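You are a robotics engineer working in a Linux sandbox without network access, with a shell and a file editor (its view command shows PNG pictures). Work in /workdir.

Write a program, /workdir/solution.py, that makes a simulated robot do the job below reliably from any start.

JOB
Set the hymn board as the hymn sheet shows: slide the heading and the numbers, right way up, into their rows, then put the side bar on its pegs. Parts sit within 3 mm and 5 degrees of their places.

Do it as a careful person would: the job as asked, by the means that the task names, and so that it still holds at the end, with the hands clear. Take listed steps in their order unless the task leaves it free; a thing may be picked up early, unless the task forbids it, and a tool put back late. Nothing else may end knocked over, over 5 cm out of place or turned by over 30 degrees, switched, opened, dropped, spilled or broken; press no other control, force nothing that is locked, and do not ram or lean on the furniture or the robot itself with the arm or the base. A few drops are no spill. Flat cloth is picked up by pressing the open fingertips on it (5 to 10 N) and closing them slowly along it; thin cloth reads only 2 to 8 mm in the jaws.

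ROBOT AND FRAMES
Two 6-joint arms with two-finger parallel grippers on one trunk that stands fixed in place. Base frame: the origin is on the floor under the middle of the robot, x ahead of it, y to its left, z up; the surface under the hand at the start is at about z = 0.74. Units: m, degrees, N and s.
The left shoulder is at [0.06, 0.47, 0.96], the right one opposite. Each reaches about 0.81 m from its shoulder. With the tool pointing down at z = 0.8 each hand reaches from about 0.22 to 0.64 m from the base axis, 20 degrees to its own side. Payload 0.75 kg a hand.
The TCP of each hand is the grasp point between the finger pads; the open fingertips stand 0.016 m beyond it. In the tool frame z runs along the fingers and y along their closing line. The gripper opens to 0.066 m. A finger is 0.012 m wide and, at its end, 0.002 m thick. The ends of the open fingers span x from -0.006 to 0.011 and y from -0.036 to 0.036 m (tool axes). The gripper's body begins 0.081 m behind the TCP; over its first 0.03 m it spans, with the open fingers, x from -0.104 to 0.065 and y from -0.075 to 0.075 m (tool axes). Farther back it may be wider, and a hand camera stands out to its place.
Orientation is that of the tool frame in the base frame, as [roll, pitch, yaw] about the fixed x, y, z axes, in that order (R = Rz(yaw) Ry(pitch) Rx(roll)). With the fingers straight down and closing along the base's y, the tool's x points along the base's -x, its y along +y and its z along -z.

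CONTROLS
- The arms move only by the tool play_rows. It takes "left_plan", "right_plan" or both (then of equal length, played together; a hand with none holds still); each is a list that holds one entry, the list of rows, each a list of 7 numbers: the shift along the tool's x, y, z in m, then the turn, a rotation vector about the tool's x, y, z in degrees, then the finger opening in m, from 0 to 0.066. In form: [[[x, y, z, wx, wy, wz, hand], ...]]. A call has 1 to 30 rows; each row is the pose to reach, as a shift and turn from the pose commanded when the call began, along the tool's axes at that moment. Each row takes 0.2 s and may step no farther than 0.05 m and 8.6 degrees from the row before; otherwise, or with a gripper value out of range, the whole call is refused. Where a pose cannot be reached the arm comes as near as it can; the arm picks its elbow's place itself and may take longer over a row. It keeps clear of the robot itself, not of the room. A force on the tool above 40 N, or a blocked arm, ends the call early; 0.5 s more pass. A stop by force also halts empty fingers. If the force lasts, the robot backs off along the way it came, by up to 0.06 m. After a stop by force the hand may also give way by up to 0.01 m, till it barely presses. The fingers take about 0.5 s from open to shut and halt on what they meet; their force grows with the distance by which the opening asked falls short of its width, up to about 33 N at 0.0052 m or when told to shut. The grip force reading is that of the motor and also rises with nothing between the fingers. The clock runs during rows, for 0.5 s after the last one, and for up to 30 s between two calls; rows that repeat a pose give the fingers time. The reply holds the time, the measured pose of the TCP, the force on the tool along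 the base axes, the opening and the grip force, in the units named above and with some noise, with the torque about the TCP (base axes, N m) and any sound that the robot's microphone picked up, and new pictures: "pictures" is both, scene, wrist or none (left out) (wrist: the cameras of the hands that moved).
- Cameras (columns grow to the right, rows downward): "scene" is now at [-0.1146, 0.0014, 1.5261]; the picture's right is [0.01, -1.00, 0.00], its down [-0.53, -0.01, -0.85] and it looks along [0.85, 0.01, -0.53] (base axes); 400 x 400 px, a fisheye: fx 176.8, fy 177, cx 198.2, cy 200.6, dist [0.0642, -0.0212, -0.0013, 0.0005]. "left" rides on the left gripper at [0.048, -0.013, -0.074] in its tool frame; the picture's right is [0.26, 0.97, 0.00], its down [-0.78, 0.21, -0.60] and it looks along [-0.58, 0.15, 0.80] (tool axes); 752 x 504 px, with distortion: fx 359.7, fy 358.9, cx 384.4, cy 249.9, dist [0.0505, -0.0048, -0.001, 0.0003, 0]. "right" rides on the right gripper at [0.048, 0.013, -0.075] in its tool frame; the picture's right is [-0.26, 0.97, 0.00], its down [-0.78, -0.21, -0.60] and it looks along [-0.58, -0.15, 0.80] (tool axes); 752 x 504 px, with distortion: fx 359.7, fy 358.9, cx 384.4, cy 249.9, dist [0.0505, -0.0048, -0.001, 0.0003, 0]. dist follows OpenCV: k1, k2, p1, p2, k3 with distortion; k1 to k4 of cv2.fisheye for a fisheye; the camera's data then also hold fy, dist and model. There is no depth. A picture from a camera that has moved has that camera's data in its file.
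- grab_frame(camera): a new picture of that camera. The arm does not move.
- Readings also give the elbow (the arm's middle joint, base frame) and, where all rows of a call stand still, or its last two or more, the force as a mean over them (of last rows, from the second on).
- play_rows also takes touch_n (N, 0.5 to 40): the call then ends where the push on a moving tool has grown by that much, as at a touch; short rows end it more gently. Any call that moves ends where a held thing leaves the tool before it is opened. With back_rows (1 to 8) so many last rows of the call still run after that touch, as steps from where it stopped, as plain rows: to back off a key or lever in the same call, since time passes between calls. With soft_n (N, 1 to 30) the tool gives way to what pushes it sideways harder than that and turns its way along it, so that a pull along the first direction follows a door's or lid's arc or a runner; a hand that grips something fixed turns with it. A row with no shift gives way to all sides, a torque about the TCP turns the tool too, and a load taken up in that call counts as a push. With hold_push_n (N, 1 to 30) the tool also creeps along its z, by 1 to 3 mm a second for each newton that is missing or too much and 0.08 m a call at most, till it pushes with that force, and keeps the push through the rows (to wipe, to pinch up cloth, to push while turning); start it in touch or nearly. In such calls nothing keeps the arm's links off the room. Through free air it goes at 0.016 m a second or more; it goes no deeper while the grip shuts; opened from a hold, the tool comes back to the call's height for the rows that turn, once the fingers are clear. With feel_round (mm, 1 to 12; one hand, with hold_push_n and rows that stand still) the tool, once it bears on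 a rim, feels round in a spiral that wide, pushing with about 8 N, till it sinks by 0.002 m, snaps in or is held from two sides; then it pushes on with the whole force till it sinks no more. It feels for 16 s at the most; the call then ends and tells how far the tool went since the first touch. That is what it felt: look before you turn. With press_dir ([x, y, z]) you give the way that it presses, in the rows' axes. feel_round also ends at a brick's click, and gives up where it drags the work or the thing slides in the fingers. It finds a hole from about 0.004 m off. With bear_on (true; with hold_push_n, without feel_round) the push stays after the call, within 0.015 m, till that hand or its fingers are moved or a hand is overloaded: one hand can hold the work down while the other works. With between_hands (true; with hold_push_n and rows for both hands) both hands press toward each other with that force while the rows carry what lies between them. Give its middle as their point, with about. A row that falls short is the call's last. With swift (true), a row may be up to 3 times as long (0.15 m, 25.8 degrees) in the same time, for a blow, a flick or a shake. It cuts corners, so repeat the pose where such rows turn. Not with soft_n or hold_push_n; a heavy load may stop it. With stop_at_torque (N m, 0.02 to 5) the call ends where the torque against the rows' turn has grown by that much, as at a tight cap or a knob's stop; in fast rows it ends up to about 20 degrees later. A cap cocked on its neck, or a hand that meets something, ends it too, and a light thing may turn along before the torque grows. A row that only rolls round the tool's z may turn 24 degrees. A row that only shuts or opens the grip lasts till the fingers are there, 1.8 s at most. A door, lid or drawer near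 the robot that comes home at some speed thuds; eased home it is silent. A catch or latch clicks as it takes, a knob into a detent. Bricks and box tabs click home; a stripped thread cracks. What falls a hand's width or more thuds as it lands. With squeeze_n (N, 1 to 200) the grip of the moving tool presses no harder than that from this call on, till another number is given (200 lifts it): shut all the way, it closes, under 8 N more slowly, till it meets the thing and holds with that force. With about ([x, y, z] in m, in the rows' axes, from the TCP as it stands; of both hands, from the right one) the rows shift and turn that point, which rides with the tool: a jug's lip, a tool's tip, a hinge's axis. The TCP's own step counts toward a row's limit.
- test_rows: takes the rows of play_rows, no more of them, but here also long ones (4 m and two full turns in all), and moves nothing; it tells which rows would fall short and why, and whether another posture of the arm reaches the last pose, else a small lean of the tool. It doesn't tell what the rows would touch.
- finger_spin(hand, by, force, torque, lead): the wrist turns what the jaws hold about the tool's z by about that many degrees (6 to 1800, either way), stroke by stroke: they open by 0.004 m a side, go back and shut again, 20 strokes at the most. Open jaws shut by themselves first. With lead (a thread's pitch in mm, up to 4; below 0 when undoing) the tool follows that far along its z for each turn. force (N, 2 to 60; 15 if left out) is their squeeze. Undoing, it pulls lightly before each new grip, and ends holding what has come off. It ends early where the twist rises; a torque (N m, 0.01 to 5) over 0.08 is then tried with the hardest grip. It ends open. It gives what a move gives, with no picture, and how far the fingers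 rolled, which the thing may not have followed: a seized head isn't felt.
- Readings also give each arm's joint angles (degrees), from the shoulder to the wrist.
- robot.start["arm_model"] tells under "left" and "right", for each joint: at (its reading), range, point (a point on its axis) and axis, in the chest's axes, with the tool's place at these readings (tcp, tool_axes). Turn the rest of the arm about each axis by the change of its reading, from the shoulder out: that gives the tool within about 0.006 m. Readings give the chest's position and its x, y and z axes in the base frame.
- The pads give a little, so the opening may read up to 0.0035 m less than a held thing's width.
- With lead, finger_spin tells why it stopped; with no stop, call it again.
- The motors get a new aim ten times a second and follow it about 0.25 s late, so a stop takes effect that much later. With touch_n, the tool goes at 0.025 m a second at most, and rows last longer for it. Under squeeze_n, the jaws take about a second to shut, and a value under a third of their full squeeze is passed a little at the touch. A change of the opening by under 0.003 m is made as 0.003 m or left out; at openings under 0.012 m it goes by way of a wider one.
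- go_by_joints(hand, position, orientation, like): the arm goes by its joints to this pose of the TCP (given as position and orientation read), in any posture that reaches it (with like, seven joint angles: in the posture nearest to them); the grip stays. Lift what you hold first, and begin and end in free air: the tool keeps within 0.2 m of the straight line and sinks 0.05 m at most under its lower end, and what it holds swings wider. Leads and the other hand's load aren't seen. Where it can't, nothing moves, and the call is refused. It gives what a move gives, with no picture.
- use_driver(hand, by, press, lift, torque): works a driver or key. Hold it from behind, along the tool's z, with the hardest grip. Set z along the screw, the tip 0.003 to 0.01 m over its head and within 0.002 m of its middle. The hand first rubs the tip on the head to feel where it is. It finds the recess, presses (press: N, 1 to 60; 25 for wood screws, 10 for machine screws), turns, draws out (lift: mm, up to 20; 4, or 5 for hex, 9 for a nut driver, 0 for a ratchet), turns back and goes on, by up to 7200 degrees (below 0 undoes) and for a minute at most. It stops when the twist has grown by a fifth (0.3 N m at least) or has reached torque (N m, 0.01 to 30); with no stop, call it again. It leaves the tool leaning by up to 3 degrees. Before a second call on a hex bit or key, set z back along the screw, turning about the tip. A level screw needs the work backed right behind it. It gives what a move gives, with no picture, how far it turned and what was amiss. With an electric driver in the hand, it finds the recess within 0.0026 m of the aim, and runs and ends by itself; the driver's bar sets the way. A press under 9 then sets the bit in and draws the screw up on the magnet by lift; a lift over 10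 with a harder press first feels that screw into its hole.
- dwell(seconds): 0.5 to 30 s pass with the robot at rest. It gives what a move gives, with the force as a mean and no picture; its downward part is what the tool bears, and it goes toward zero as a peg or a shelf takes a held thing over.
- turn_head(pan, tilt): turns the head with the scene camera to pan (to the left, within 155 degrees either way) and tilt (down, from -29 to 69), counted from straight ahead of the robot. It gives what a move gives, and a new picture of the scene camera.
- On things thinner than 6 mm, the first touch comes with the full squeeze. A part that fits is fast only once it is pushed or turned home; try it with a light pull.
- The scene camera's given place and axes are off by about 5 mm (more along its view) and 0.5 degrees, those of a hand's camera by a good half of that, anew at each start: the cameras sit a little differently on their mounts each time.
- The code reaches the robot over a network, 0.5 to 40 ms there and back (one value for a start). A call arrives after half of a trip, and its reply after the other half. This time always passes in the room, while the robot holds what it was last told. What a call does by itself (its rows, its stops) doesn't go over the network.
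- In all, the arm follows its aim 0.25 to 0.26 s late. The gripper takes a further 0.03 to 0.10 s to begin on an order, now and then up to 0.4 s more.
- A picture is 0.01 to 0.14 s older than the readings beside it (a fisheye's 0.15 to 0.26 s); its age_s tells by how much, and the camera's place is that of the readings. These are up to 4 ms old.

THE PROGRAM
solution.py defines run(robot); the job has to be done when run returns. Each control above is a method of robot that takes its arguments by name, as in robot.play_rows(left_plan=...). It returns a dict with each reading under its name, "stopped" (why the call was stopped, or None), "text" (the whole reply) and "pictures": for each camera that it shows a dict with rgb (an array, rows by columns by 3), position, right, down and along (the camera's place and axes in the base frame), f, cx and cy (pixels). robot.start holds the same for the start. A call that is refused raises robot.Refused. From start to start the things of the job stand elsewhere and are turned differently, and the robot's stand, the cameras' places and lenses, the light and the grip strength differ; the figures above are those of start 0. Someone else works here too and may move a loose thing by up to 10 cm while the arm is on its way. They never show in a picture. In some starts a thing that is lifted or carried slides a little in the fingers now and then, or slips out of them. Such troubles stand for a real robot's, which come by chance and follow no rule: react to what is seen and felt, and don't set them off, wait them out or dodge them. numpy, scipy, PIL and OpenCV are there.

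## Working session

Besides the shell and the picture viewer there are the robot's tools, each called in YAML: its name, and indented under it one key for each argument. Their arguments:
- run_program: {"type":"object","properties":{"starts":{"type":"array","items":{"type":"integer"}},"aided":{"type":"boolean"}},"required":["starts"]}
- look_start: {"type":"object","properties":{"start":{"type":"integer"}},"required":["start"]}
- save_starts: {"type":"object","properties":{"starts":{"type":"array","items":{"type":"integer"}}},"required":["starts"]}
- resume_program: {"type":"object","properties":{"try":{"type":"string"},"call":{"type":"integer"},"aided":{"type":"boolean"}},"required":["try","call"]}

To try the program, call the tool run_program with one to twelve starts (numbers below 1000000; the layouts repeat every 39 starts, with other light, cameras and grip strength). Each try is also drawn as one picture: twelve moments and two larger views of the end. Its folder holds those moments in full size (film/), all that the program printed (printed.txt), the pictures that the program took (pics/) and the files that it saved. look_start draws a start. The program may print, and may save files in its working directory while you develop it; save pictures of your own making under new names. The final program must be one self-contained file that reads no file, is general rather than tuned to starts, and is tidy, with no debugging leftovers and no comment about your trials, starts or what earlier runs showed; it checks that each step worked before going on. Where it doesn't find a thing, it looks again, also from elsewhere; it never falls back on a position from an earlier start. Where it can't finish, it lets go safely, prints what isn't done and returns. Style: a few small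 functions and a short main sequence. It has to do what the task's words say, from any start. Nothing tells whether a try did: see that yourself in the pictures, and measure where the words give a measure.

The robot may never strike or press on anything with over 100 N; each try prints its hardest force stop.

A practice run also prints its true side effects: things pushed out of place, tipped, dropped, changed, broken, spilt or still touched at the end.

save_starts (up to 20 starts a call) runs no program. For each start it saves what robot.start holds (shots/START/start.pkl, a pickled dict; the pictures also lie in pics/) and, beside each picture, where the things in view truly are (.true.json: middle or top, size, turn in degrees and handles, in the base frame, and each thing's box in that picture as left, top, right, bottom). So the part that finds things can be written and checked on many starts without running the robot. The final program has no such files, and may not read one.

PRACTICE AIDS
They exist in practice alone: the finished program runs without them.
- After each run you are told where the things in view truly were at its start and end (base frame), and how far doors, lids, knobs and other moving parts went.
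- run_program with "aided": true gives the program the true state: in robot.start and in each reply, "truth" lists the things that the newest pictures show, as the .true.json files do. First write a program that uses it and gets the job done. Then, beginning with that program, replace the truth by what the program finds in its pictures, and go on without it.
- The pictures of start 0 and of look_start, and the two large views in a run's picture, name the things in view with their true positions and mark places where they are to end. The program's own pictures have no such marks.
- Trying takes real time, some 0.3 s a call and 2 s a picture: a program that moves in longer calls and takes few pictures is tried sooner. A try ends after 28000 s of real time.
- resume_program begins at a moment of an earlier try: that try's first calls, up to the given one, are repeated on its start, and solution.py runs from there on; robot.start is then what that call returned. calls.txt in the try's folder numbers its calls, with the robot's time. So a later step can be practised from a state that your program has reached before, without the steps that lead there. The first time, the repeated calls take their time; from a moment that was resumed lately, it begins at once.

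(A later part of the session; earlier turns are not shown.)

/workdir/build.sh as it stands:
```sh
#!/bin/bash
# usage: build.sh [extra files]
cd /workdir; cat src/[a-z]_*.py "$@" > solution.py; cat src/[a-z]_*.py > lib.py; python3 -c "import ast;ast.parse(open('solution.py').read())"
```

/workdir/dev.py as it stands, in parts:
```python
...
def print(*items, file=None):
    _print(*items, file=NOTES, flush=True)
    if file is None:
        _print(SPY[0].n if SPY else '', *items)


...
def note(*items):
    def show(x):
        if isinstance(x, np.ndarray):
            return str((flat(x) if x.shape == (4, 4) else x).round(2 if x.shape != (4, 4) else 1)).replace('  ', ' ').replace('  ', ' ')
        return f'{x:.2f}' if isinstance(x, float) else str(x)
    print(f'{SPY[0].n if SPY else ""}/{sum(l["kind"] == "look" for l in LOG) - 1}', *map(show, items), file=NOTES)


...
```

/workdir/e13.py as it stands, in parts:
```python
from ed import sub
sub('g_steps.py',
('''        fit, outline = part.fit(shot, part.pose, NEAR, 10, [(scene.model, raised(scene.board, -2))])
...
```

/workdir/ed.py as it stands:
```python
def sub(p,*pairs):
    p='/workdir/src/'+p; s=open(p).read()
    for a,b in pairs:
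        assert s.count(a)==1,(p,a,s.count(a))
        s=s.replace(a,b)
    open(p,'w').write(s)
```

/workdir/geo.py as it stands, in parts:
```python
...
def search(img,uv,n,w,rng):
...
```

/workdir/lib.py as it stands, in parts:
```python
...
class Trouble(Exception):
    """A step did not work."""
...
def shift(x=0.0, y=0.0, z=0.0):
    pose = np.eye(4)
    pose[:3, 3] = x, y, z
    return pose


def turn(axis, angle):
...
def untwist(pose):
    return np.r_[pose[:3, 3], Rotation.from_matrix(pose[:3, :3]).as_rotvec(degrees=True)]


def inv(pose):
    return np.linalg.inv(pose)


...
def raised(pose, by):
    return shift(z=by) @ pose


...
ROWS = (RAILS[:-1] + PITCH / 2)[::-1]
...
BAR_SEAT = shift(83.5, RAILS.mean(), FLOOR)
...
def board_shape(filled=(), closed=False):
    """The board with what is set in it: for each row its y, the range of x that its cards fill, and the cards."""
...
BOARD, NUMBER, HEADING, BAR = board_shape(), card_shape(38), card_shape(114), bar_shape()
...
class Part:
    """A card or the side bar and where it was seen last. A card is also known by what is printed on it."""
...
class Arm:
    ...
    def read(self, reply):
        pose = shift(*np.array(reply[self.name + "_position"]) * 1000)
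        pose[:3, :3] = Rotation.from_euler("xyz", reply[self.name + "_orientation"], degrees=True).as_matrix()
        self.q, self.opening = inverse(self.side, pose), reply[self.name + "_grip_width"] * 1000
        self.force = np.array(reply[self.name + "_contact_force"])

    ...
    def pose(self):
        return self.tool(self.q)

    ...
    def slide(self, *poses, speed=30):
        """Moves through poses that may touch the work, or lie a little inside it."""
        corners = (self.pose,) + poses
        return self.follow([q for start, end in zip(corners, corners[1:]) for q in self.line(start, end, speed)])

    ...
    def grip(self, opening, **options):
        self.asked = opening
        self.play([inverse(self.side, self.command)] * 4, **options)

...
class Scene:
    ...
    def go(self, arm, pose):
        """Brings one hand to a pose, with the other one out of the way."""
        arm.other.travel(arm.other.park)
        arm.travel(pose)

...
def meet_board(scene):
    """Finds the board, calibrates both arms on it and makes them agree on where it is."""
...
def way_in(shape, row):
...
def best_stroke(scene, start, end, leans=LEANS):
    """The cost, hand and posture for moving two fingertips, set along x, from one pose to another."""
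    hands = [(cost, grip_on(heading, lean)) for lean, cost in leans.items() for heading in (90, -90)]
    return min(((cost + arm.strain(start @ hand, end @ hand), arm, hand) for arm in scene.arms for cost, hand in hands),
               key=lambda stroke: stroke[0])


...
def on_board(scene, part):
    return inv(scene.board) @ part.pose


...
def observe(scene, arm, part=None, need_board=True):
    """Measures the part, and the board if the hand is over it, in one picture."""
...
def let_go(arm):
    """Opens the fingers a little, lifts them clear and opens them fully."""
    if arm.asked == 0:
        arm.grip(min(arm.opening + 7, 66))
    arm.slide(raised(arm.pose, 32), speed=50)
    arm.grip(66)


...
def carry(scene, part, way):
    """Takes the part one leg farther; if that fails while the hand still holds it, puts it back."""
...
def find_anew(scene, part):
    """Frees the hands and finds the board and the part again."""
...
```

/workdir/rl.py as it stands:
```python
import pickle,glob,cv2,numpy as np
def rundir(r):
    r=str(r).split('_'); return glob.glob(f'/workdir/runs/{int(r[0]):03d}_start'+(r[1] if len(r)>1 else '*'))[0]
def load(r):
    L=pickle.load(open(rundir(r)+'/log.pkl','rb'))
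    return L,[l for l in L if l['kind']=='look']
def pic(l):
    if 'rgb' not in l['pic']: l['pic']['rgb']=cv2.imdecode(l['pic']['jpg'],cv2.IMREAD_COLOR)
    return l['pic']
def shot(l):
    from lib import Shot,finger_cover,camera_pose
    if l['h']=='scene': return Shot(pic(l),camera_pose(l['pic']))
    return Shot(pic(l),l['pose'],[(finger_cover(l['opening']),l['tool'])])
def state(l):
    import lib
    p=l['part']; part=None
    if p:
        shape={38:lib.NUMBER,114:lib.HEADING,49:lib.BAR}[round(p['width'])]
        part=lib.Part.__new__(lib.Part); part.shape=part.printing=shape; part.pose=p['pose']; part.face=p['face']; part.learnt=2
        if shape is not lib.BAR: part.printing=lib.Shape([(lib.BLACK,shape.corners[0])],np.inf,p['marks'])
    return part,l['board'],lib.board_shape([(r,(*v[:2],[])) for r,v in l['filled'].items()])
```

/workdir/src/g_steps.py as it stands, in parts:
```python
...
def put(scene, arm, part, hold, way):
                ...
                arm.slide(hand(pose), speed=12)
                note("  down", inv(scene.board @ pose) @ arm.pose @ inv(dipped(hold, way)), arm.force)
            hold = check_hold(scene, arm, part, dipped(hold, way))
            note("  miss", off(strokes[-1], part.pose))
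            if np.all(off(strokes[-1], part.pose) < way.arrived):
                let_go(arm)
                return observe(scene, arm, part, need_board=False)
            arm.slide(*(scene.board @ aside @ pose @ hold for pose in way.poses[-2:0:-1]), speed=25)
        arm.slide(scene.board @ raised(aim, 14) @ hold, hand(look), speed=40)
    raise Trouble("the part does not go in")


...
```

View /workdir/v/a.png

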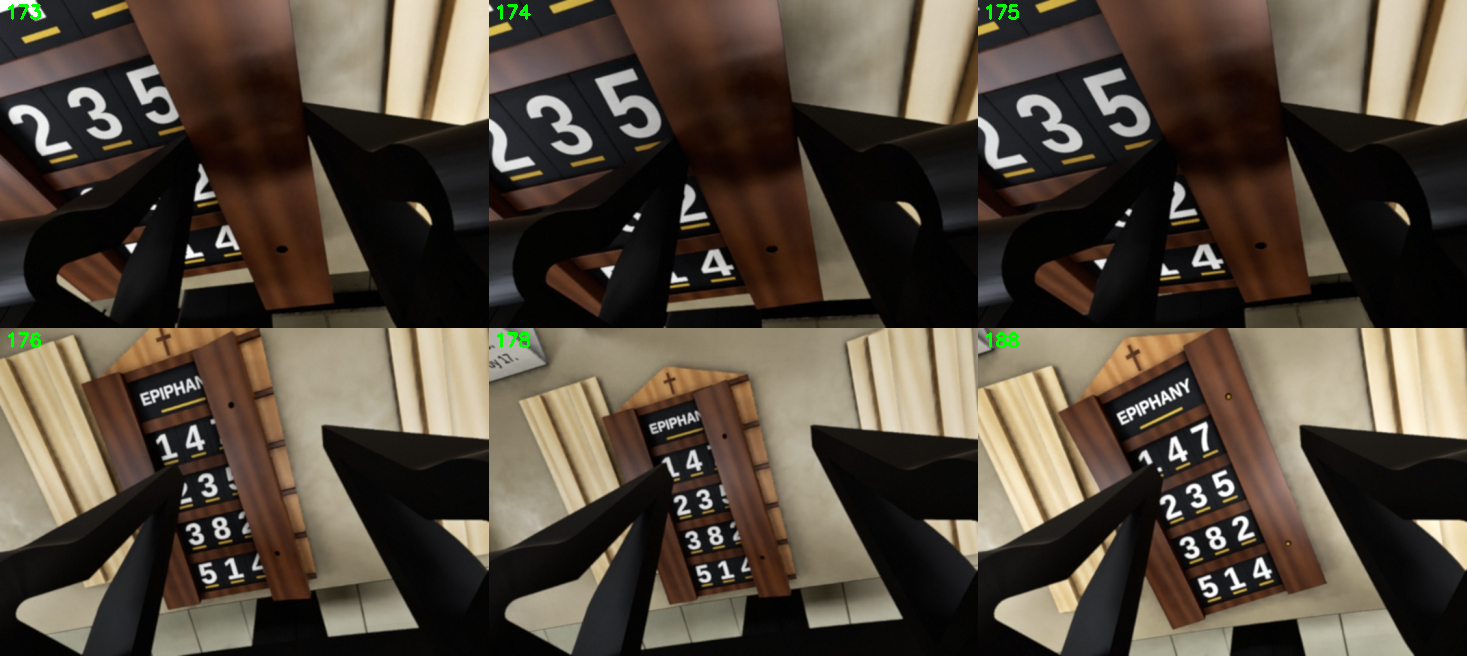

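```bash
cd /workdir && cat > t55.py <<'EOF'
import glob,re,os,numpy as np,sys
def vec(l,k=0): return np.array(re.findall(r'\[([^\]]*)\]',l)[k].split(),float)
for d in sorted(sum((glob.glob('runs/'+p) for p in sys.argv[1:]),[])):
    if not os.path.exists(d+'/notes.txt'): continue
    ls=open(d+'/notes.txt').read().split('\n'); on=False; out=[]
    for l in ls:
        if ' carry ' in l: on='carry 49' in l and '84.5' in l; out+=['C']*on
        elif 'SET bar' in l: out.append('SET'); on=False
        elif on:
            if ' aim ' in l: out.append('a%.1f,%.1f'%tuple(vec(l)[:2]))
            if ' down ' in l: out.append('%.1f/%d'%(vec(l)[2],vec(l,1)[2]))
            if ' part ' in l and '[' in l: last=vec(l)
            if ' miss ' in l: out.append('(x%.1f y%.1f z%.1f p%.1f r%.1f m%.1f)'%(last[0]-83.5,last[1]+21.2,last[2]-12,last[3],last[4],vec(l)[2]))
            if 'trying' in l: out.append('T')
    print(d[6:].replace('_start','_'),*out)
EOF
python3 t55.py '03[6-8]*' '04[12]*'
```

```text
36_100 C a-0.1,0.2 4.2/9 5.4/5 5.3/10 (x6.4 y1.2 z-1.1 p0.0 r2.0 m2.9) a-0.2,0.2 2.9/9 4.2/-2 4.3/5 (x-0.3 y0.1 z-0.5 p-0.2 r0.8 m3.8) SET
36_101 C a-0.1,-0.1 7.4/12 8.1/11 7.9/13 (x-1.1 y0.0 z4.6 p0.8 r0.1 m9.9) a0.2,-0.2 3.4/7 4.6/0 4.4/6 (x-0.5 y0.2 z0.9 p0.2 r0.1 m5.3) SET
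36_102 C T C a-0.4,-0.5 3.4/7 3.9/7 4.1/-1 (x3.1 y-0.4 z-0.2 p0.1 r-0.5 m3.9) SET
36_103 C a-0.2,0.1 3.8/6 4.5/8 4.4/5 (x0.2 y0.9 z0.9 p0.1 r-0.1 m5.0) SET
36_104 C a-0.2,0.3 3.4/5 4.7/-4 4.5/4 (x-0.6 y0.6 z0.9 p0.2 r0.8 m5.2) C T C a0.2,-0.4 5.2/9 6.4/4 5.7/7 (x0.1 y1.5 z2.2 p0.3 r-0.3 m6.7) C T C a-0.3,-0.1 4.8/7 6.1/-2 5.8/6 (x-0.6 y1.0 z1.5 p0.2 r0.4 m5.8) SET
36_105 C a-0.0,-0.2 13.6/13 13.9/12 13.9/2 (x5.3 y0.7 z10.3 p0.0 r-1.9 m14.4) a0.4,-0.3 3.2/6 3.9/8 4.1/0 (x0.1 y1.0 z0.4 p0.1 r1.2 m4.5) SET
36_106 C T C T C a-0.1,0.1 10.7/12 11.7/13 6.5/2 (x-0.9 y4.8 z3.1 p0.8 r1.0 m8.4) a0.1,-0.4 17.4/15 18.7/15 18.5/14 (x-6.4 y2.1 z11.7 p0.2 r1.0 m16.0) a-0.1,0.2 14.4/18 15.4/16 15.4/16 (x-0.6 y1.1 z11.5 p0.1 r0.9 m15.7) a-0.9,1.0 a0.2,0.0 14.7/16 15.8/15 15.8/14 (x-2.7 y0.1 z11.9 p0.1 r0.6 m16.1) a0.3,-0.4 15.2/16 16.3/16 16.1/16 (x-6.6 y3.7 z11.6 p0.3 r0.5 m16.1) a0.2,-0.3 14.6/16 15.9/17 15.5/16 (x-9.4 y3.9 z11.6 p0.2 r0.3 m15.9) T C T C T C a0.5,-1.7 a-0.1,0.2 13.7/18 14.9/15 14.9/14 (x-5.6 y2.9 z10.2 p0.2 r0.1 m14.5) a0.4,0.0 16.4/20 17.4/19 17.0/20 (x-1.8 y1.2 z11.5 p0.1 r1.1 m15.7) a0.4,0.9 a0.0,0.4 14.7/17 15.9/16 15.7/18 (x-2.2 y0.5 z11.7 p0.0 r1.2 m15.8) a0.2,-0.4 14.7/19 15.9/16 15.7/18 (x-1.8 y2.3 z11.8 p0.0 r0.9 m15.9) a-0.3,0.3 10.5/13 11.2/4 10.8/10 (x-7.7 y-0.9 z4.9 p1.0 r3.7 m10.6) T C T C a0.2,-0.2 3.0/6 4.0/-3 3.9/5 (x0.1 y0.4 z-0.1 p0.1 r0.7 m4.1) C T C T C a-0.0,-0.0 9.4/13 9.7/0 9.3/11 (x1.2 y0.6 z5.6 p0.2 r-0.4 m10.0) a-0.4,-0.2 0.1/1 0.7/-6 0.6/3 (x-0.1 y-1.7 z-3.4 p-0.1 r0.1 m0.8) SET
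36_107 C a0.4,-0.1 3.0/4 3.7/7 3.8/-2 (x2.6 y-0.3 z-0.6 p0.2 r-0.5 m3.6) SET
36_80
36_97 C a0.3,0.0 2.9/11 3.9/7 4.1/0 (x2.6 y-0.1 z-0.5 p0.2 r-0.4 m3.7) C a-0.3,0.2 2.2/5 2.9/8 3.1/0 (x1.3 y1.2 z-0.3 p0.0 r0.1 m3.7) SET
36_98 C a1.1,-0.9 a0.1,0.1 6.6/8 6.0/-1 3.2/4 (x-0.8 y-0.3 z-0.4 p0.2 r0.4 m3.9) SET
36_99 C a-0.4,-0.0 8.9/11 9.4/11 9.1/11 (x-1.0 y1.8 z5.6 p-0.6 r2.0 m10.6) a0.2,-0.2 3.3/7 5.2/-4 4.6/5 (x0.0 y0.5 z1.2 p0.3 r0.4 m5.6) SET
37_109 C a-0.3,0.4 6.9/10 7.9/11 7.8/10 (x-0.5 y0.3 z4.4 p1.6 r0.3 m10.9) a-0.1,0.2 7.1/11 8.2/0 8.1/11 (x-0.6 y0.4 z4.7 p1.7 r0.0 m11.4) a0.3,-0.1 13.2/18 14.2/17 13.9/18 (x0.3 y0.1 z9.8 p-1.0 r1.1 m15.4) a0.3,-0.1 13.2/18 7.5/14 7.4/13 (x-0.4 y0.4 z4.5 p1.6 r-0.2 m11.1) a-0.3,-0.3 3.6/6 4.6/-2 4.6/5 (x-0.2 y-0.3 z0.7 p0.2 r-0.3 m5.0) SET
37_110 C a-0.3,-0.2 3.4/5 3.7/8 4.1/-1 (x-0.2 y1.1 z0.3 p-0.4 r-0.4 m4.9) SET
37_111 C a0.3,-0.1 14.2/12 15.0/13 15.2/13 (x5.8 y4.3 z11.4 p-0.1 r-0.6 m15.6) a-0.1,0.4 3.6/3 4.1/8 4.4/-1 (x-0.4 y1.4 z0.6 p-0.1 r0.3 m4.7) SET
37_112 C a0.1,-0.0 6.7/15 6.9/14 6.7/13 (x0.2 y-0.6 z4.7 p0.6 r1.5 m9.7) T C a0.1,0.5 2.8/5 4.1/-3 4.0/6 (x0.3 y0.3 z0.2 p-0.1 r0.3 m4.5) SET
37_113 C a0.3,-0.3 2.3/4 3.1/7 3.0/0 (x-0.2 y-0.2 z-0.7 p0.2 r-0.0 m3.6) SET
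37_114 C a-0.1,0.4 3.5/5 4.0/11 4.1/7 (x0.0 y0.6 z0.7 p0.1 r-0.5 m4.9) SET
37_115 C a-0.1,-0.4 3.7/6 4.2/8 4.8/0 (x0.1 y1.7 z0.6 p-0.2 r-1.1 m4.9) SET
37_116 C a-0.2,-0.1 6.5/10 6.9/10 7.1/9 (x-0.7 y0.9 z2.8 p0.2 r0.8 m7.1) a-0.2,0.5 5.5/12 6.6/0 6.6/9 (x-0.8 y0.8 z2.7 p0.3 r1.2 m7.2) a-0.2,-0.2 5.8/8 6.9/-2 6.6/8 (x-0.6 y0.8 z2.9 p0.4 r0.9 m7.5) a0.1,-0.4 6.0/9 6.9/-1 6.8/9 (x-0.7 y0.7 z3.0 p0.4 r0.7 m7.7) a0.2,-0.4 6.0/7 6.9/-2 6.9/7 (x-0.6 y0.4 z3.1 p0.4 r0.5 m7.7) a-0.3,-0.4 6.2/10 6.6/11 6.7/8 (x-0.7 y0.7 z2.8 p0.3 r0.9 m7.3) a-0.1,-0.4 16.8/17 17.8/15 17.6/18 (x-6.5 y3.9 z11.5 p0.1 r-0.8 m15.7) T C a-0.0,-0.2 5.6/9 6.6/-1 6.4/6 (x-0.8 y0.6 z2.3 p0.2 r1.5 m6.7) a0.3,0.2 5.7/7 6.5/-1 6.5/6 (x-0.9 y0.8 z2.7 p0.2 r0.5 m6.9) a0.1,-0.4 5.3/6 6.7/-2 6.5/5 (x-0.5 y0.4 z2.4 p0.1 r0.9 m6.5) C a-0.1,-0.5 5.0/6 6.1/-2 6.0/4 (x-0.7 y0.7 z2.1 p-0.0 r0.4 m6.2) C a-0.2,-0.4 5.5/7 6.5/-2 6.5/7 (x-1.0 y0.8 z2.3 p0.2 r1.4 m6.7) C a-0.1,0.1 4.9/8 5.8/-1 5.9/6 (x-0.8 y1.0 z2.1 p-0.0 r0.8 m6.2) C a-0.0,-0.1 6.0/9 6.7/8 6.9/8 (x-0.8 y0.6 z2.6 p0.3 r1.8 m7.1) a0.2,-0.4 6.1/9 6.7/10 6.7/7 (x-0.7 y0.6 z2.9 p0.4 r0.9 m7.5) a-0.0,-0.5 5.9/8 6.7/9 6.8/6 (x-0.7 y0.5 z2.8 p0.3 r1.4 m7.2) a0.0,-0.2 6.0/12 6.6/12 6.7/8 (x-0.7 y0.7 z3.0 p0.5 r0.8 m7.8) a0.1,0.5 6.1/6 6.9/9 7.0/6 (x-0.7 y0.5 z3.1 p0.3 r0.7 m7.5) a0.0,0.1 5.9/11 6.7/11 6.8/9 (x-0.7 y0.6 z2.9 p0.3 r1.1 m7.4) a-0.3,0.1 15.3/15 16.5/14 16.4/15 (x-5.5 y3.6 z12.3 p0.4 r0.6 m16.9) T C a0.3,-0.3 5.3/7 6.1/3 6.5/8 (x-0.8 y0.8 z2.7 p0.1 r1.0 m6.8) a0.2,-0.1 13.4/18 14.5/16 14.3/18 (x-2.2 y1.1 z11.1 p0.5 r0.1 m15.8) a0.1,-0.3 5.4/9 6.2/-2 6.3/8 (x-0.6 y0.8 z2.7 p0.2 r0.9 m7.0) a0.2,-0.3 5.7/10 6.8/-1 6.7/10 (x-0.9 y0.8 z2.8 p0.5 r1.1 m7.6) a-0.2,0.1 5.7/6 6.5/-2 6.5/7 (x-0.4 y0.5 z2.6 p0.2 r0.9 m6.9) a0.1,-0.1 5.1/7 6.0/-1 5.9/7 (x-0.1 y0.9 z2.6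 p0.2 r0.8 m7.0) a0.1,-0.4 10.8/15 11.8/16 11.7/15 (x-3.1 y0.6 z8.6 p1.9 r1.4 m15.6) T C a0.4,-0.1 6.6/12 7.3/5 7.3/12 (x-1.1 y0.3 z3.5 p0.9 r1.3 m8.9) a-0.4,0.2 8.5/13 9.2/13 9.3/14 (x-1.1 y-0.5 z6.3 p0.7 r2.5 m11.5) a-0.1,0.2 6.6/10 7.4/10 7.5/10 (x-0.5 y0.4 z3.2 p0.4 r0.7 m7.9) a0.2,0.1 6.6/13 7.4/13 7.6/12 (x-1.0 y0.5 z3.7 p0.8 r0.5 m9.0) a0.1,-0.4 6.8/9 7.5/11 7.6/10 (x-1.2 y0.3 z3.5 p0.8 r1.1 m8.8) a0.3,-0.3 7.4/14 8.4/15 8.4/14 (x-0.5 y0.5 z4.9 p2.0 r0.3 m12.1) a0.1,-0.0 14.1/23 15.0/21 14.8/22 (x-0.9 y0.7 z11.0 p0.4 r-0.0 m15.6) T C a0.3,-0.1 6.5/10 7.2/6 7.2/10 (x-0.7 y0.5 z3.1 p0.4 r1.3 m7.7) a-0.4,0.2 8.9/16 9.5/15 9.4/16 (x-0.2 y-0.1 z5.7 p1.0 r0.4 m11.2) a1.5,-0.8 a0.0,-0.1 13.3/21 14.2/22 13.8/22 (x-0.6 y0.6 z10.4 p0.3 r-0.2 m14.9) a-0.0,-0.4 5.7/9 6.9/-1 6.7/8 (x-0.5 y0.5 z2.9 p0.5 r0.9 m7.7) a0.4,0.5 7.8/14 8.7/14 8.6/15 (x-0.5 y0.8 z5.7 p2.1 r0.8 m13.0) a0.2,0.0 11.2/17 12.2/18 12.0/18 (x-2.4 y0.7 z8.5 p1.5 r0.4 m14.8) T C a-0.1,0.1 6.6/12 6.6/11 6.7/10 (x-0.6 y0.5 z3.1 p0.6 r0.7 m8.1) a-0.3,0.1 9.7/15 9.5/13 9.6/15 (x-1.2 y0.5 z6.4 p0.7 r1.8 m11.6) a-0.2,0.2 6.2/9 6.9/9 7.1/9 (x-1.0 y0.5 z2.9 p0.7 r1.9 m8.1) a0.3,-0.4 6.4/11 7.2/12 7.1/12 (x-1.2 y0.4 z3.3 p0.7 r1.4 m8.5) a0.1,-0.5 7.0/9 7.8/11 7.9/7 (x-0.7 y0.3 z3.1 p0.5 r0.8 m8.0) a0.2,-0.4 15.0/20 16.0/20 15.8/20 (x-1.4 y3.5 z12.5 p0.8 r-0.2 m17.8) a0.4,-0.0 12.4/20 13.5/20 13.4/20 (x-2.7 y0.6 z9.8 p2.2 r0.5 m17.4) T C a0.2,0.4 5.6/9 5.9/12 6.2/9 (x-0.5 y0.9 z2.5 p0.2 r1.0 m6.7) a0.4,-0.3 5.4/11 6.5/-1 6.4/10 (x-0.5 y0.5 z2.9 p0.5 r0.3 m7.8) a0.0,-0.5 5.6/10 6.6/5 6.6/10 (x-0.6 y0.8 z2.6 p0.3 r1.2 m7.0) a0.0,-0.4 5.4/13 6.3/8 6.3/12 (x-0.6 y0.6 z2.6 p0.3 r1.3 m7.0) a0.3,0.3 5.5/8 6.5/-1 6.5/8 (x-0.6 y0.5 z2.8 p0.4 r0.9 m7.4) a-0.0,0.1 6.7/13 7.7/14 7.6/15 (x-0.4 y0.6 z4.4 p1.7 r0.2 m11.2) a-0.4,-0.2 12.1/19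 12.8/19 12.9/20 (x-2.7 y0.7 z8.8 p-1.7 r0.7 m15.5) T C a0.1,-0.2 5.0/9 6.0/0 6.0/8 (x-0.3 y1.0 z2.2 p0.2 r0.5 m6.6) C a-0.1,-0.1 6.5/12 7.5/0 7.4/9 (x-0.4 y0.3 z1.7 p-0.2 r1.1 m5.9) C a0.1,-0.2 4.5/7 5.7/-2 5.5/7 (x-0.6 y1.0 z2.3 p0.2 r0.4 m6.6) C a0.2,0.3 4.7/7 5.8/-1 5.7/7 (x-0.7 y0.9 z2.2 p0.2 r0.4 m6.6) C a-0.3,-0.0 2.0/2 3.1/-4 2.9/3 (x-0.5 y0.7 z-0.9 p0.5 r0.4 m3.9) C a-0.4,0.3 4.7/6 5.6/-1 5.7/7 (x-0.9 y1.1 z2.1 p0.0 r0.8 m6.2) C a-0.2,0.1 5.2/7 6.4/0 6.3/7 (x-0.9 y1.0 z3.3 p1.2 r0.5 m9.2) a-0.2,-0.2 4.4/7 5.4/-1 5.4/5 (x-1.0 y1.2 z2.1 p0.2 r0.6 m6.4) C a0.1,0.1 4.4/6 5.3/-2 5.5/4 (x-0.9 y1.3 z2.1 p-0.0 r0.3 m6.1) C a0.3,-0.4 13.5/18 14.3/18 14.4/17 (x-1.3 y2.2 z11.7 p-0.0 r1.2 m15.7) a0.2,-0.4 7.9/11 8.6/12 8.8/9 (x-4.0 y-0.9 z6.0 p-0.3 r2.7 m10.4) a-0.0,0.2 14.0/16 14.8/19 14.8/18 (x-1.1 y2.3 z11.8 p-0.2 r-0.1 m16.1) a-0.3,-0.4 13.9/17 14.8/17 14.9/18 (x-4.0 y2.1 z11.9 p-0.2 r0.5 m16.1) a-0.1,-0.4 9.5/13 10.4/12 10.3/13 (x-2.1 y-1.1 z7.6 p-2.8 r0.0 m16.2) a0.0,-0.1 14.2/21 15.1/20 14.9/21 (x-2.2 y2.5 z11.6 p-0.1 r0.7 m15.8) a0.2,0.2 8.6/10 9.1/13 9.3/10 (x-3.8 y-0.9 z5.7 p0.2 r2.5 m10.1) T C a-0.1,-0.3 5.4/7 6.2/5 6.3/9 (x-1.1 y0.9 z2.3 p-0.1 r0.5 m6.5) C a-0.1,0.0 4.4/10 5.7/0 5.6/7 (x-1.3 y1.2 z2.1 p0.0 r0.9 m6.1)
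37_143 C a-0.2,-0.3 3.2/5 4.6/-2 4.1/7 (x-0.5 y0.5 z0.5 p0.2 r0.3 m4.8) SET
37_145 C a-0.2,-0.3 2.6/5 3.8/-3 3.7/4 (x-0.8 y0.5 z-0.5 p-0.4 r1.0 m4.1) SET
37_80 C T C T C T C T C T C T C T C T C T C T C T C T C T C T C T C T C T C T C T C T C T C T C T C T C T C T
37_87 C a0.3,-0.3 2.9/3 4.2/-5 3.8/3 (x-1.2 y0.9 z0.7 p0.2 r-1.0 m5.0) SET
38_117 C a0.7,0.4 3.3/4 3.7/7 3.8/-1 (x0.1 y-0.8 z0.1 p0.1 r-0.5 m4.3) SET
38_119 C a-0.2,0.0 10.4/22 11.3/21 5.2/10 (x-0.1 y-0.2 z5.1 p1.7 r0.5 m11.8) a0.3,0.1 7.8/17 8.8/18 8.8/18 (x-0.2 y0.2 z5.1 p1.7 r0.4 m11.9) a-0.7,0.7 a0.2,-0.5 16.1/25 17.1/30 17.0/26 (x-3.7 y3.3 z12.4 p0.4 r0.6 m17.0) a0.4,0.1 5.0/12 6.3/14 6.0/11 (x0.2 y0.0 z1.5 p0.3 r0.2 m6.0) SET
38_122 C a0.2,0.0 3.3/6 4.2/-2 4.3/6 (x-0.7 y0.1 z0.2 p0.2 r0.1 m4.5) SET
38_125 C a-0.2,-0.1 10.2/18 11.0/19 10.9/19 (x0.5 y0.5 z9.2 p-1.9 r2.0 m16.2) a0.2,-0.1 12.6/27 6.2/10 6.1/10 (x-0.2 y0.4 z3.2 p0.9 r0.0 m8.7) a0.1,0.3 4.8/11 5.9/12 5.8/10 (x0.2 y0.4 z2.0 p0.4 r0.2 m6.7) SET
38_126 C a-0.1,0.4 8.5/14 9.3/6 9.0/11 (x-1.0 y-0.8 z5.9 p0.7 r0.9 m11.0) a-0.3,0.1 3.5/6 4.3/-3 4.0/7 (x-1.1 y-0.7 z0.6 p0.3 r0.4 m5.0) SET
38_131 C a-0.0,0.0 6.1/10 2.7/7 2.4/-1 (x-0.1 y-0.7 z-0.3 p0.2 r-0.0 m3.9) SET
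38_133 C a0.1,-1.3 a-0.4,-0.3 4.5/4 4.9/10 5.5/0 (x0.1 y0.7 z1.2 p0.4 r-0.4 m5.9) SET
38_134 C a0.3,0.5 2.9/6 3.6/-1 3.8/6 (x-0.8 y0.2 z-0.8 p-0.2 r0.4 m3.5) SET
38_147 C a-0.0,-0.3 2.6/3 3.4/5 3.2/-2 (x-0.6 y-1.2 z-1.0 p0.3 r-0.3 m3.5) SET
38_155 C a-0.0,0.4 6.6/12 7.8/6 7.7/9 (x-1.6 y-0.2 z4.6 p1.7 r0.4 m11.3) a0.3,-0.2 3.7/8 5.0/-2 4.7/5 (x-1.3 y0.2 z0.9 p0.3 r-0.4 m5.4) SET
41_321131 C a-0.1,0.1 5.5/10 6.2/13 6.6/8 (x-0.7 y0.1 z2.4 p0.3 r-0.9 m6.8) a-0.1,-0.5 4.7/9 5.4/0 5.7/7 (x-0.7 y0.0 z1.6 p-0.4 r-0.1 m6.2) SET
42_103 C a-0.2,0.2 3.1/5 4.3/0 4.0/8 (x-0.7 y-0.2 z0.4 p0.1 r0.9 m4.6) SET
42_106 C a0.5,-0.8 a0.1,-0.1 4.0/8 5.2/-2 4.8/8 (x-0.8 y0.2 z0.7 p0.3 r0.7 m5.2) SET
42_107 C a-0.1,0.1 4.9/10 2.6/7 2.2/-1 (x-0.4 y-0.8 z-0.1 p0.2 r0.5 m4.2) SET
42_115 C a-0.2,-0.2 4.0/7 4.4/9 4.9/0 (x0.1 y0.8 z1.0 p0.1 r0.2 m5.1) SET
42_116 C a-0.1,-0.4 4.1/7 5.6/0 5.3/9 (x-0.2 y0.0 z1.8 p0.4 r0.0 m6.4) SET
42_125 C a0.1,-0.2 3.5/7 4.0/10 4.0/8 (x-0.3 y0.5 z0.8 p0.2 r-0.2 m5.2) SET
42_131172 C a0.2,-0.3 11.5/22 7.5/15 7.3/17 (x-0.5 y-0.3 z5.2 p1.0 r1.6 m10.8) T C a-0.1,0.3 3.1/4 4.4/-4 4.0/5 (x0.0 y0.7 z1.0 p0.3 r0.1 m5.5) SET
42_155 C a0.2,0.5 2.9/5 3.6/-3 3.5/6 (x-0.9 y-0.4 z-0.2 p0.0 r0.9 m3.8) SET
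42_51440 C a-0.4,0.4 3.1/7 4.5/-2 4.1/8 (x-0.9 y0.0 z-0.1 p0.0 r0.3 m3.9) SET
42_87 C a0.3,0.3 10.2/11 10.7/15 9.5/14 (x1.3 y1.8 z8.5 p0.3 r-1.3 m13.0) a0.3,0.0 2.7/5 3.0/7 3.4/-2 (x-0.8 y0.0 z0.3 p0.3 r-0.3 m4.7) SET
42_93 C a0.0,0.3 4.3/11 5.1/12 5.1/6 (x0.1 y0.6 z1.5 p0.3 r-1.2 m6.0) SET
42_99 C a0.2,-0.1 3.5/5 4.3/-4 4.3/4 (x0.1 y-0.2 z0.3 p0.0 r0.0 m4.4) SET
```

```bash
cd /workdir && cat dev_bar.py; grep -n "carry 49" runs/042_start131172/notes.txt | head -3 | cut -c1-60; python3 - <<'EOF'
import rl
L,K=rl.load('42_131172')
for l in L:
    if l['kind']=='call' and l['n'] in (692,693,694,695,696,697,698,699,737,738): print(l['n'],l['name'],l['r'].get('time'))
EOF
grep -n -E " (15[0-9][0-9]|162[23])\.[0-9] s" runs/042_start131172/calls.txt | cut -d: -f2 | tr '\n' ';' | cut -c1-1500
```

```text
def set_hymn_board(scene):
    global BOARD
    scene.filled = {row: (-58, 56) for row in ROWS}
    BOARD = scene.model = board_shape(scene.filled.items())
    meet_board(scene)
    set_bar(scene)
638:702/165 carry 49.00 6.13 left [ 90. -12. -0.] [ -0. -20.
653:721/170 carry 49.00 0.75 right [90. -4. -0.] [ -0. -18.9
677:757/179 carry 49.00 1.24 right [90. -4. -0.] [ -0. -18.9
692 grab_frame None
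693 play_rows 1525.2
694 play_rows 1525.9
695 turn_head 1527.0
696 dwell 1528.0
697 grab_frame None
698 play_rows 1534.6
699 grab_frame None
737 play_rows 1623.0
738 grab_frame None
680 1500.3 s play_rows;681 1501.8 s play_rows;682 1503.4 s play_rows;683 1503.4 s grab_frame;684 1505.1 s play_rows;685 1505.1 s grab_frame;686 1509.3 s play_rows;687 1510.7 s play_rows;688 1512.2 s play_rows;689 1515.0 s play_rows;690 1516.5 s play_rows;691 1518.1 s play_rows;692 1518.1 s grab_frame;693 1525.2 s play_rows;694 1525.9 s play_rows;695 1527.0 s turn_head;696 1528.0 s dwell;697 1528.0 s grab_frame;698 1534.6 s play_rows;699 1534.6 s grab_frame;700 1539.4 s play_rows;701 1543.2 s play_rows;702 1543.2 s grab_frame;703 1551.7 s play_rows;704 1556.2 s play_rows;705 1556.2 s grab_frame;706 1557.9 s play_rows;707 1559.8 s play_rows;708 1561.2 s play_rows;709 1562.3 s play_rows;710 1563.9 s play_rows;711 1565.3 s play_rows;712 1565.4 s grab_frame;713 1570.4 s play_rows;714 1570.4 s grab_frame;715 1572.8 s play_rows;716 1574.1 s play_rows;717 1574.2 s grab_frame;718 1580.6 s play_rows;719 1582.1 s play_rows;720 1583.7 s play_rows;721 1583.7 s grab_frame;722 1589.2 s play_rows;723 1593.8 s play_rows;724 1593.8 s grab_frame;725 1599.7 s play_rows;737 1623.0 s play_rows;738 1623.1 s grab_frame;
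```

```bash
cd /workdir && cat > dev_bar.py <<'EOF'


def state(scene, bar):
    return untwist(inv(BAR_SEAT) @ on_board(scene, bar))


def press_at(scene, bar, y, x=0):
    spot = scene.board @ BAR_SEAT @ shift(0, y, 15)
    cost, arm, hand = best_stroke(scene, spot, spot)
    if np.isinf(cost):
        return note("X unreachable")
    scene.go(arm, raised(spot @ hand, 30))
    arm.grip(20)
    arm.slide(raised(spot @ hand, -12), speed=25)
    note("X  touch", y, (inv(spot) @ arm.pose @ inv(hand))[:3, 3], arm.force)
    let_go(arm)


def set_hymn_board(scene):
    global BOARD
    scene.filled = {row: (-59, 55, []) for row in ROWS}
    BOARD = scene.model = board_shape(scene.filled.items())
    meet_board(scene)
    bar, rng = Part(BAR, None), np.random.default_rng(SEED)
    find_anew(scene, bar)
    for cycle in range(CYCLES):
        try:
            way = way_in(BAR, None)
            aside = shift(*rng.normal(0, .5, 2)) @ turn("z", rng.normal(0, .2))
            way = way._replace(poses=[pose @ aside for pose in way.poses], arrived=(5, 12, 14.5))
            carry(scene, bar, way)
            arm = min(scene.arms, key=lambda arm: arm.pose[2, 3])
            view = arm.pose
            note("X released", state(scene, bar))
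            for ys in ((0,), (91, -91)):
                s = state(scene, bar)
                if abs(s[0]) < 4 and (s[2] > 1.8 or abs(s[3]) > .6):
                    for y in ys:
                        press_at(scene, bar, y)
                    scene.go(arm, view)
                    observe(scene, arm, bar, need_board=False)
                    note("X pressed", ys, state(scene, bar))
        except Trouble as trouble:
            print("trying again:", trouble)
            find_anew(scene, bar)
SEED, CYCLES = 1, 26
EOF
./build.sh dev_bar.py dev.py
```

```text
(no output)
```

resume_program:
  try: "042_start131172"
  call: 694

```text
start 131172: the program ran to its end; ended at 3590 s after 993 calls; force stops 1, the hardest at 40 N; side effects: none; picture: runs/043_start131172/film.png
truly, at the start (base frame, m): hymn board middle [0.451, -0.05, 0.754], turned -87.0 degrees; side bar middle [0.432, 0.355, 0.747], turned 83.0 degrees; number card middle [0.42, 0.146, 0.754], turned -89.0 degrees; number card middle [0.503, 0.212, 0.754], turned -92.0 degrees; number card middle [0.502, 0.144, 0.754], turned -92.0 degrees; number card middle [0.339, 0.215, 0.754], turned -93.0 degrees; number card middle [0.585, 0.211, 0.754], turned -90.0 degrees; number card middle [0.283, -0.317, 0.754], turned -90.0 degrees; number card middle [0.338, 0.147, 0.754], turned -91.0 degrees; number card middle [0.365, -0.314, 0.754], turned -87.0 degrees; number card middle [0.421, 0.214, 0.754], turned -91.0 degrees; number card middle [0.583, 0.143, 0.754], turned -92.0 degrees; number card middle [0.281, -0.249, 0.754], turned -88.0 degrees; number card middle [0.363, -0.246, 0.754], turned -86.0 degrees; heading card middle [0.47, -0.277, 0.754], turned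 -87.0 degrees; card rest middle [0.461, 0.179, 0.746], turned -91.0 degrees
truly, at the end (base frame, m): hymn board middle [0.449, -0.056, 0.754], turned -88.0 degrees; side bar middle [0.43, -0.14, 0.759], turned 92.0 degrees; number card middle [0.306, -0.06, 0.754], turned -88.0 degrees; number card middle [0.307, -0.098, 0.754], turned -88.0 degrees; number card middle [0.49, -0.093, 0.754], turned -88.0 degrees; number card middle [0.368, -0.096, 0.754], turned -88.0 degrees; number card middle [0.427, -0.056, 0.754], turned -88.0 degrees; number card middle [0.429, -0.094, 0.754], turned -88.0 degrees; number card middle [0.365, -0.02, 0.754], turned -88.0 degrees; number card middle [0.366, -0.058, 0.754], turned -88.0 degrees; number card middle [0.426, -0.018, 0.754], turned -88.0 degrees; number card middle [0.304, -0.022, 0.754], turned -88.0 degrees; number card middle [0.487, -0.016, 0.754], turned -88.0 degrees; number card middle [0.488, -0.054, 0.754], turned -88.0 degrees; heading card middle [0.55, -0.053, 0.754], turned -88.0 degrees; folded teal t-shirt middle [0.408, 0.543, 0.791], turned -90.0 degrees
195 trying again: the board is not where it was
441 trying again: the right arm was stopped: stopped in row 9 (right hand): the force on the tool passed its limit at 40 N (the readings are from after the stop); the commanded pose is now the measured one
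473 trying again: the board is not where it was
493 trying again: the board is not where it was
659 trying again: the right arm was stopped: stopped in row 4 (right hand): the held thing left the tool; the commanded pose is now the measured one
933 trying again: the board is not where it was
```

```bash
cd /workdir && cat > t56.py <<'EOF'
import glob,re,os,numpy as np,sys
def vec(l,k=0): return np.array(re.findall(r'\[([^\]]*)\]',l)[k].split(),float)
f=lambda v:'x%.1f y%.1f z%.1f p%.1f r%.1f w%.1f'%tuple(v)
for d in sorted(glob.glob('runs/'+sys.argv[1])):
    for l in open(d+'/notes.txt').read().split('\n'):
        if ' carry ' in l: print('\n'+l.split()[0],l.split()[4][0],end=' ')
        if ' part ' in l and '[' in l: last=vec(l)-[83.5,-21.2,12,0,0,0]
        if ' miss ' in l: print('H('+f(last)+')',end=' ')
        if 'X released' in l: print('R('+f(vec(l))+')',end=' ')
        if 'X pressed' in l: print('P('+f(vec(l))+')',end=' ')
        if 'X  touch' in l: print('%.1f/%dN'%(vec(l)[2],vec(l,1)[2]),end=' ')
        if 'trying' in l: print('T:'+l[14:30],end=' ')
EOF
python3 t56.py '043*'
```

```text
52/17 l H(x-98.8 y-30.1 z6.7 p0.0 r-0.2 w-0.1) R(x-99.0 y-30.4 z6.2 p0.2 r-0.1 w0.2) 
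78/22 r H(x2.2 y-0.1 z-1.5 p-0.6 r-1.2 w0.1) R(x2.4 y0.8 z-1.5 p-0.6 r-0.0 w-0.2) -1.4/15N P(x0.8 y0.8 z-1.5 p-0.6 r0.1 w-0.2) -2.9/13N -0.2/25N P(x0.6 y0.8 z-1.7 p-0.7 r0.1 w-0.2) 
123/29 r H(x0.0 y0.3 z0.8 p0.4 r0.7 w-0.0) R(x0.1 y1.0 z1.6 p0.5 r0.5 w-0.1) 
143/34 r H(x0.3 y0.4 z0.6 p0.2 r0.1 w0.0) R(x0.2 y0.7 z0.8 p0.3 r0.5 w-0.1) 
167/39 r H(x-9.4 y4.4 z9.3 p-0.6 r0.7 w-0.2) H(x-11.0 y4.2 z9.3 p-0.6 r0.9 w0.0) T:the board is not 
204/49 r H(x0.2 y0.9 z-1.2 p-0.6 r0.2 w-0.2) R(x0.7 y1.4 z-0.7 p-0.5 r-0.2 w-0.2) 
224/54 r H(x2.4 y-0.1 z-1.3 p-0.6 r-1.2 w0.1) R(x2.4 y-0.2 z-1.4 p-0.3 r-0.1 w-0.0) 
249/59 r H(x-0.2 y0.9 z5.6 p0.6 r0.5 w0.6) R(x-0.4 y1.1 z5.9 p1.6 r3.8 w0.7) 6.5/23N P(x-0.9 y1.4 z5.8 p1.5 r4.1 w0.9) 7.3/21N 4.0/31N P(x-1.4 y1.1 z5.7 p1.5 r4.1 w1.1) 
293/66 r H(x-1.3 y0.3 z2.5 p-1.4 r1.0 w-0.1) R(x-0.1 y1.2 z-1.0 p0.2 r-0.1 w-0.0) 
316/71 r H(x-2.2 y1.6 z9.4 p-0.3 r1.4 w0.3) R(x-1.1 y0.7 z-0.7 p-0.4 r-0.1 w-0.1) 
337/76 r H(x2.4 y0.0 z-0.8 p-0.8 r0.3 w0.2) R(x3.0 y0.2 z-1.0 p-0.3 r-0.1 w0.1) 
358/81 r H(x0.6 y0.9 z6.0 p0.7 r0.5 w0.5) R(x-2.4 y1.4 z5.8 p1.4 r3.8 w0.6) 6.1/26N P(x-2.4 y1.6 z5.7 p1.4 r4.1 w0.7) 7.1/21N 4.0/29N P(x-2.9 y1.4 z5.7 p1.4 r4.2 w0.7) 
399/88 r H(x-2.5 y-1.4 z2.7 p-3.0 r0.9 w-0.3) R(x-2.0 y-1.5 z3.1 p-3.1 r0.9 w-0.1) 3.2/23N P(x-1.9 y0.5 z5.3 p-3.2 r-0.7 w0.7) 0.1/16N T:the right arm wa 
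449/97 r H(x-10.3 y4.3 z9.6 p-0.3 r0.5 w-0.4) T:the board is not 
482/105 r T:the board is not 
502/111 r H(x-0.1 y0.4 z-2.0 p0.1 r0.1 w-0.3) R(x0.1 y1.1 z-1.6 p0.3 r0.2 w-0.2) 
531/116 r H(x5.4 y1.3 z6.1 p-1.5 r1.1 w0.6) H(x-6.6 y1.0 z8.7 p-0.6 r-0.7 w0.2) H(x5.7 y0.2 z6.1 p-2.6 r0.4 w0.8) H(x-11.1 y0.9 z9.5 p-0.4 r-0.8 w0.1) H(x0.6 y2.4 z9.1 p-0.8 r1.1 w0.2) R(x0.8 y-5.5 z3.9 p-0.4 r-2.0 w-0.3) 3.3/23N P(x0.5 y-5.4 z3.9 p-0.5 r-2.0 w-0.3) 1.8/17N 4.0/30N P(x0.5 y-5.3 z3.8 p-0.6 r-1.9 w-0.3) 
649/132 r T:the right arm wa 
668/136 r H(x-2.2 y6.7 z11.7 p-0.5 r3.0 w-0.0) H(x-4.1 y0.3 z5.2 p-3.0 r1.1 w0.2) H(x5.9 y3.0 z8.2 p-0.9 r1.0 w0.6) H(x-6.2 y2.9 z9.0 p-0.6 r-0.1 w0.2) H(x-0.1 y-0.2 z-1.2 p-0.7 r1.2 w-0.2) R(x0.4 y0.3 z-1.2 p-0.5 r0.0 w-0.2) 
755/149 r H(x-0.1 y-0.9 z-2.7 p-0.1 r0.9 w-0.1) R(x0.7 y-0.2 z-2.8 p-0.1 r0.2 w-0.1) 
782/154 r H(x-8.4 y2.8 z8.5 p-0.1 r-0.2 w-0.3) H(x-1.0 y0.2 z2.3 p-1.6 r1.8 w-0.3) R(x-2.3 y1.1 z2.9 p-0.8 r5.0 w-0.2) -0.7/17N P(x-2.3 y1.1 z-0.5 p-0.4 r-0.1 w-0.0) 
818/162 r H(x2.0 y-0.6 z-1.5 p-0.5 r0.1 w0.1) R(x2.6 y-0.2 z-1.4 p-0.3 r-0.1 w0.0) 
848/167 r H(x-4.8 y1.3 z8.4 p-0.9 r-0.0 w-0.3) H(x0.4 y-0.1 z-2.5 p-1.0 r-0.2 w-0.1) R(x0.6 y0.2 z-1.8 p-0.8 r0.0 w-0.2) -2.1/17N P(x0.6 y0.2 z-1.9 p-0.8 r0.0 w-0.2) -3.2/15N 0.1/26N P(x0.3 y0.4 z-1.8 p-0.8 r0.0 w-0.2) 
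905/176 r H(x-8.8 y4.4 z9.6 p-0.7 r-0.7 w-0.2) T:the board is not 
942/184 r H(x-1.1 y1.1 z-1.7 p-0.6 r1.0 w-0.1) R(x-0.8 y0.5 z-2.9 p-0.1 r0.7 w-0.1) 
969/189 r H(x0.2 y0.4 z-1.2 p-0.7 r0.5 w-0.2) R(x0.6 y0.8 z-0.7 p-0.5 r-0.2 w-0.2) 
```

```bash
cd /workdir && cat > t57.py <<'EOF'
import glob,re,os,numpy as np,sys,pickle
def vec(l,k=0): return np.array(re.findall(r'\[([^\]]*)\]',l)[k].split(),float)
for d in sorted(glob.glob('runs/03[6-8]*')+glob.glob('runs/04[1-3]*')):
    if not os.path.exists(d+'/notes.txt'): continue
    ls=open(d+'/notes.txt').read().split('\n'); out=[]; K=None
    for i,l in enumerate(ls):
        if ' carry ' in l: w=l.split()[2][:-3]
        if ' miss ' in l:
            k=int(l.split()[0].split('/')[1])
            nx=[x for x in ls[i+1:i+8] if re.search(' aim | carry |SET| push |trying',x)]
            if nx and (' aim ' in nx[0] or 'trying' in nx[0]):
                K=K or [x for x in pickle.load(open(d+'/log.pkl','rb')) if x['kind']=='look']
                if k+1<len(K) and K[k+1].get('opening',66)<60: out.append('%s:%.1f'%(w,K[k-1]['tool'][2,3]-K[k+1]['tool'][2,3])+'T'*('trying' in nx[0]))
    if out: print(d[6:],*out[:40])
EOF
python3 t57.py
```

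```text
36_start100 49:0.1 49:1.8 49:-0.6 49:-4.8
36_start101 49:-0.1
36_start105 49:3.5
36_start106 49:-18.0 49:15.8 49:-10.6 49:4.4 49:5.6 49:-2.3 49:-3.1 49:-10.7 49:0.5 49:2.6
36_start99 49:-13.2
37_start109 49:3.2 49:-0.7 49:1.3 49:-2.4
37_start110 38:-0.5
37_start111 38:-2.5 49:3.0
37_start112 49:13.1T
37_start114 38:2.4 38:7.1
37_start116 49:2.5 49:1.2 49:-1.3 49:0.3 49:-0.1 49:2.2 49:-0.0 49:-0.6 49:9.1 49:0.8 49:0.1 49:0.6 49:-2.1 49:1.7 49:1.6 49:1.3 49:-1.2 49:-0.8 49:1.4 49:3.2 49:3.1 49:2.2 49:-2.6 49:3.2 49:-1.0 49:-1.7 49:3.3 49:-3.9 49:0.0 49:0.3 49:-0.7 49:4.2 49:0.5 49:0.2 49:0.3 49:-0.9 49:1.8 49:2.2 49:0.5 49:0.7
37_start143 38:2.0 38:-0.8
37_start87 38:-1.5
38_start119 49:2.8 49:2.6 49:-2.1
38_start122 38:1.4 38:1.3 38:-0.7 38:-0.8 38:-0.5 38:1.0
38_start125 114:-0.9 38:-1.4 38:2.6 49:5.4 49:1.6
38_start126 38:-5.2 49:5.0
38_start131 38:-4.9
38_start134 38:1.9 38:1.2
38_start155 49:1.8
41_start321131 49:2.7
42_start131172 114:-1.1 49:11.5T
42_start87 38:-0.5 38:1.3 49:1.2
42_start93 38:3.3 38:2.0
43_start131172 49:7.7 49:0.5T 49:3.2T 49:4.4 49:-0.4 49:3.4 49:-0.0 49:8.2 49:0.9 49:2.3 49:1.7 49:4.2 49:1.9 49:5.3T
```

```bash
cd /workdir && cat > e15.py <<'EOF'
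from ed import sub
sub('g_steps.py',
('''        arm.slide(scene.board @ raised(aim, 14) @ hold, hand(look), speed=40)
''','''        low = arm.pose
        arm.slide(scene.board @ raised(aim, 14) @ hold, hand(look), speed=40)
        note("  lifted", (hand(look) - arm.pose)[:3, 3])
        if (hand(look) - arm.pose)[2, 3] > 7:
            arm.slide(raised(low, -3), speed=15)
            let_go(arm)
            raise Trouble("the part is wedged in the board")
'''))
EOF
python3 e15.py
cat > dev_replay.py <<'EOF'


import glob, pickle
REPLAY = '/workdir/runs/042_start131172', 738


class Replay:
    def __init__(self, robot):
        self.r, self.Refused, self.n = robot, robot.Refused, 0
        log = pickle.load(open(REPLAY[0] + '/log.pkl', 'rb'))
        self.calls, self.looks = [l for l in log if l['kind'] == 'call'], [l for l in log if l['kind'] == 'look']
        self.files = sorted(glob.glob(REPLAY[0] + '/pics/*.png'), key=lambda f: int(f.split('/')[-1].split('_')[0]))[3:]
        self.start = pickle.load(open('/workdir/shots/' + REPLAY[0].split('start')[-1] + '/start.pkl', 'rb'))

    def __getattr__(self, name):
        def call(**k):
            self.n += 1
            if self.n > REPLAY[1]:
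                return getattr(self.r, name)(**k)
            old = self.calls[self.n - 1]
            assert old['name'] == name, (self.n, name, old['name'])
            reply = dict(old['r'])
            if name in ('grab_frame', 'turn_head'):
                file = self.files.pop(0)
            if name == 'grab_frame':
                lens = {a: b for a, b in self.looks.pop(0)['pic'].items() if a != 'jpg'}
                reply['pictures'] = {k['camera']: dict(lens, rgb=cv2.imread(file)[..., ::-1].copy())}
            return reply
        return call


_run2 = run
def run(robot):
    _run2(Replay(robot))
EOF
./build.sh dev.py dev_replay.py
```

```text
(no output)
```

save_starts:
  starts: [131172]

```text
shots/131172: start.pkl, pics/000_scene.true.json, pics/000_right.true.json, pics/000_left.true.json
```

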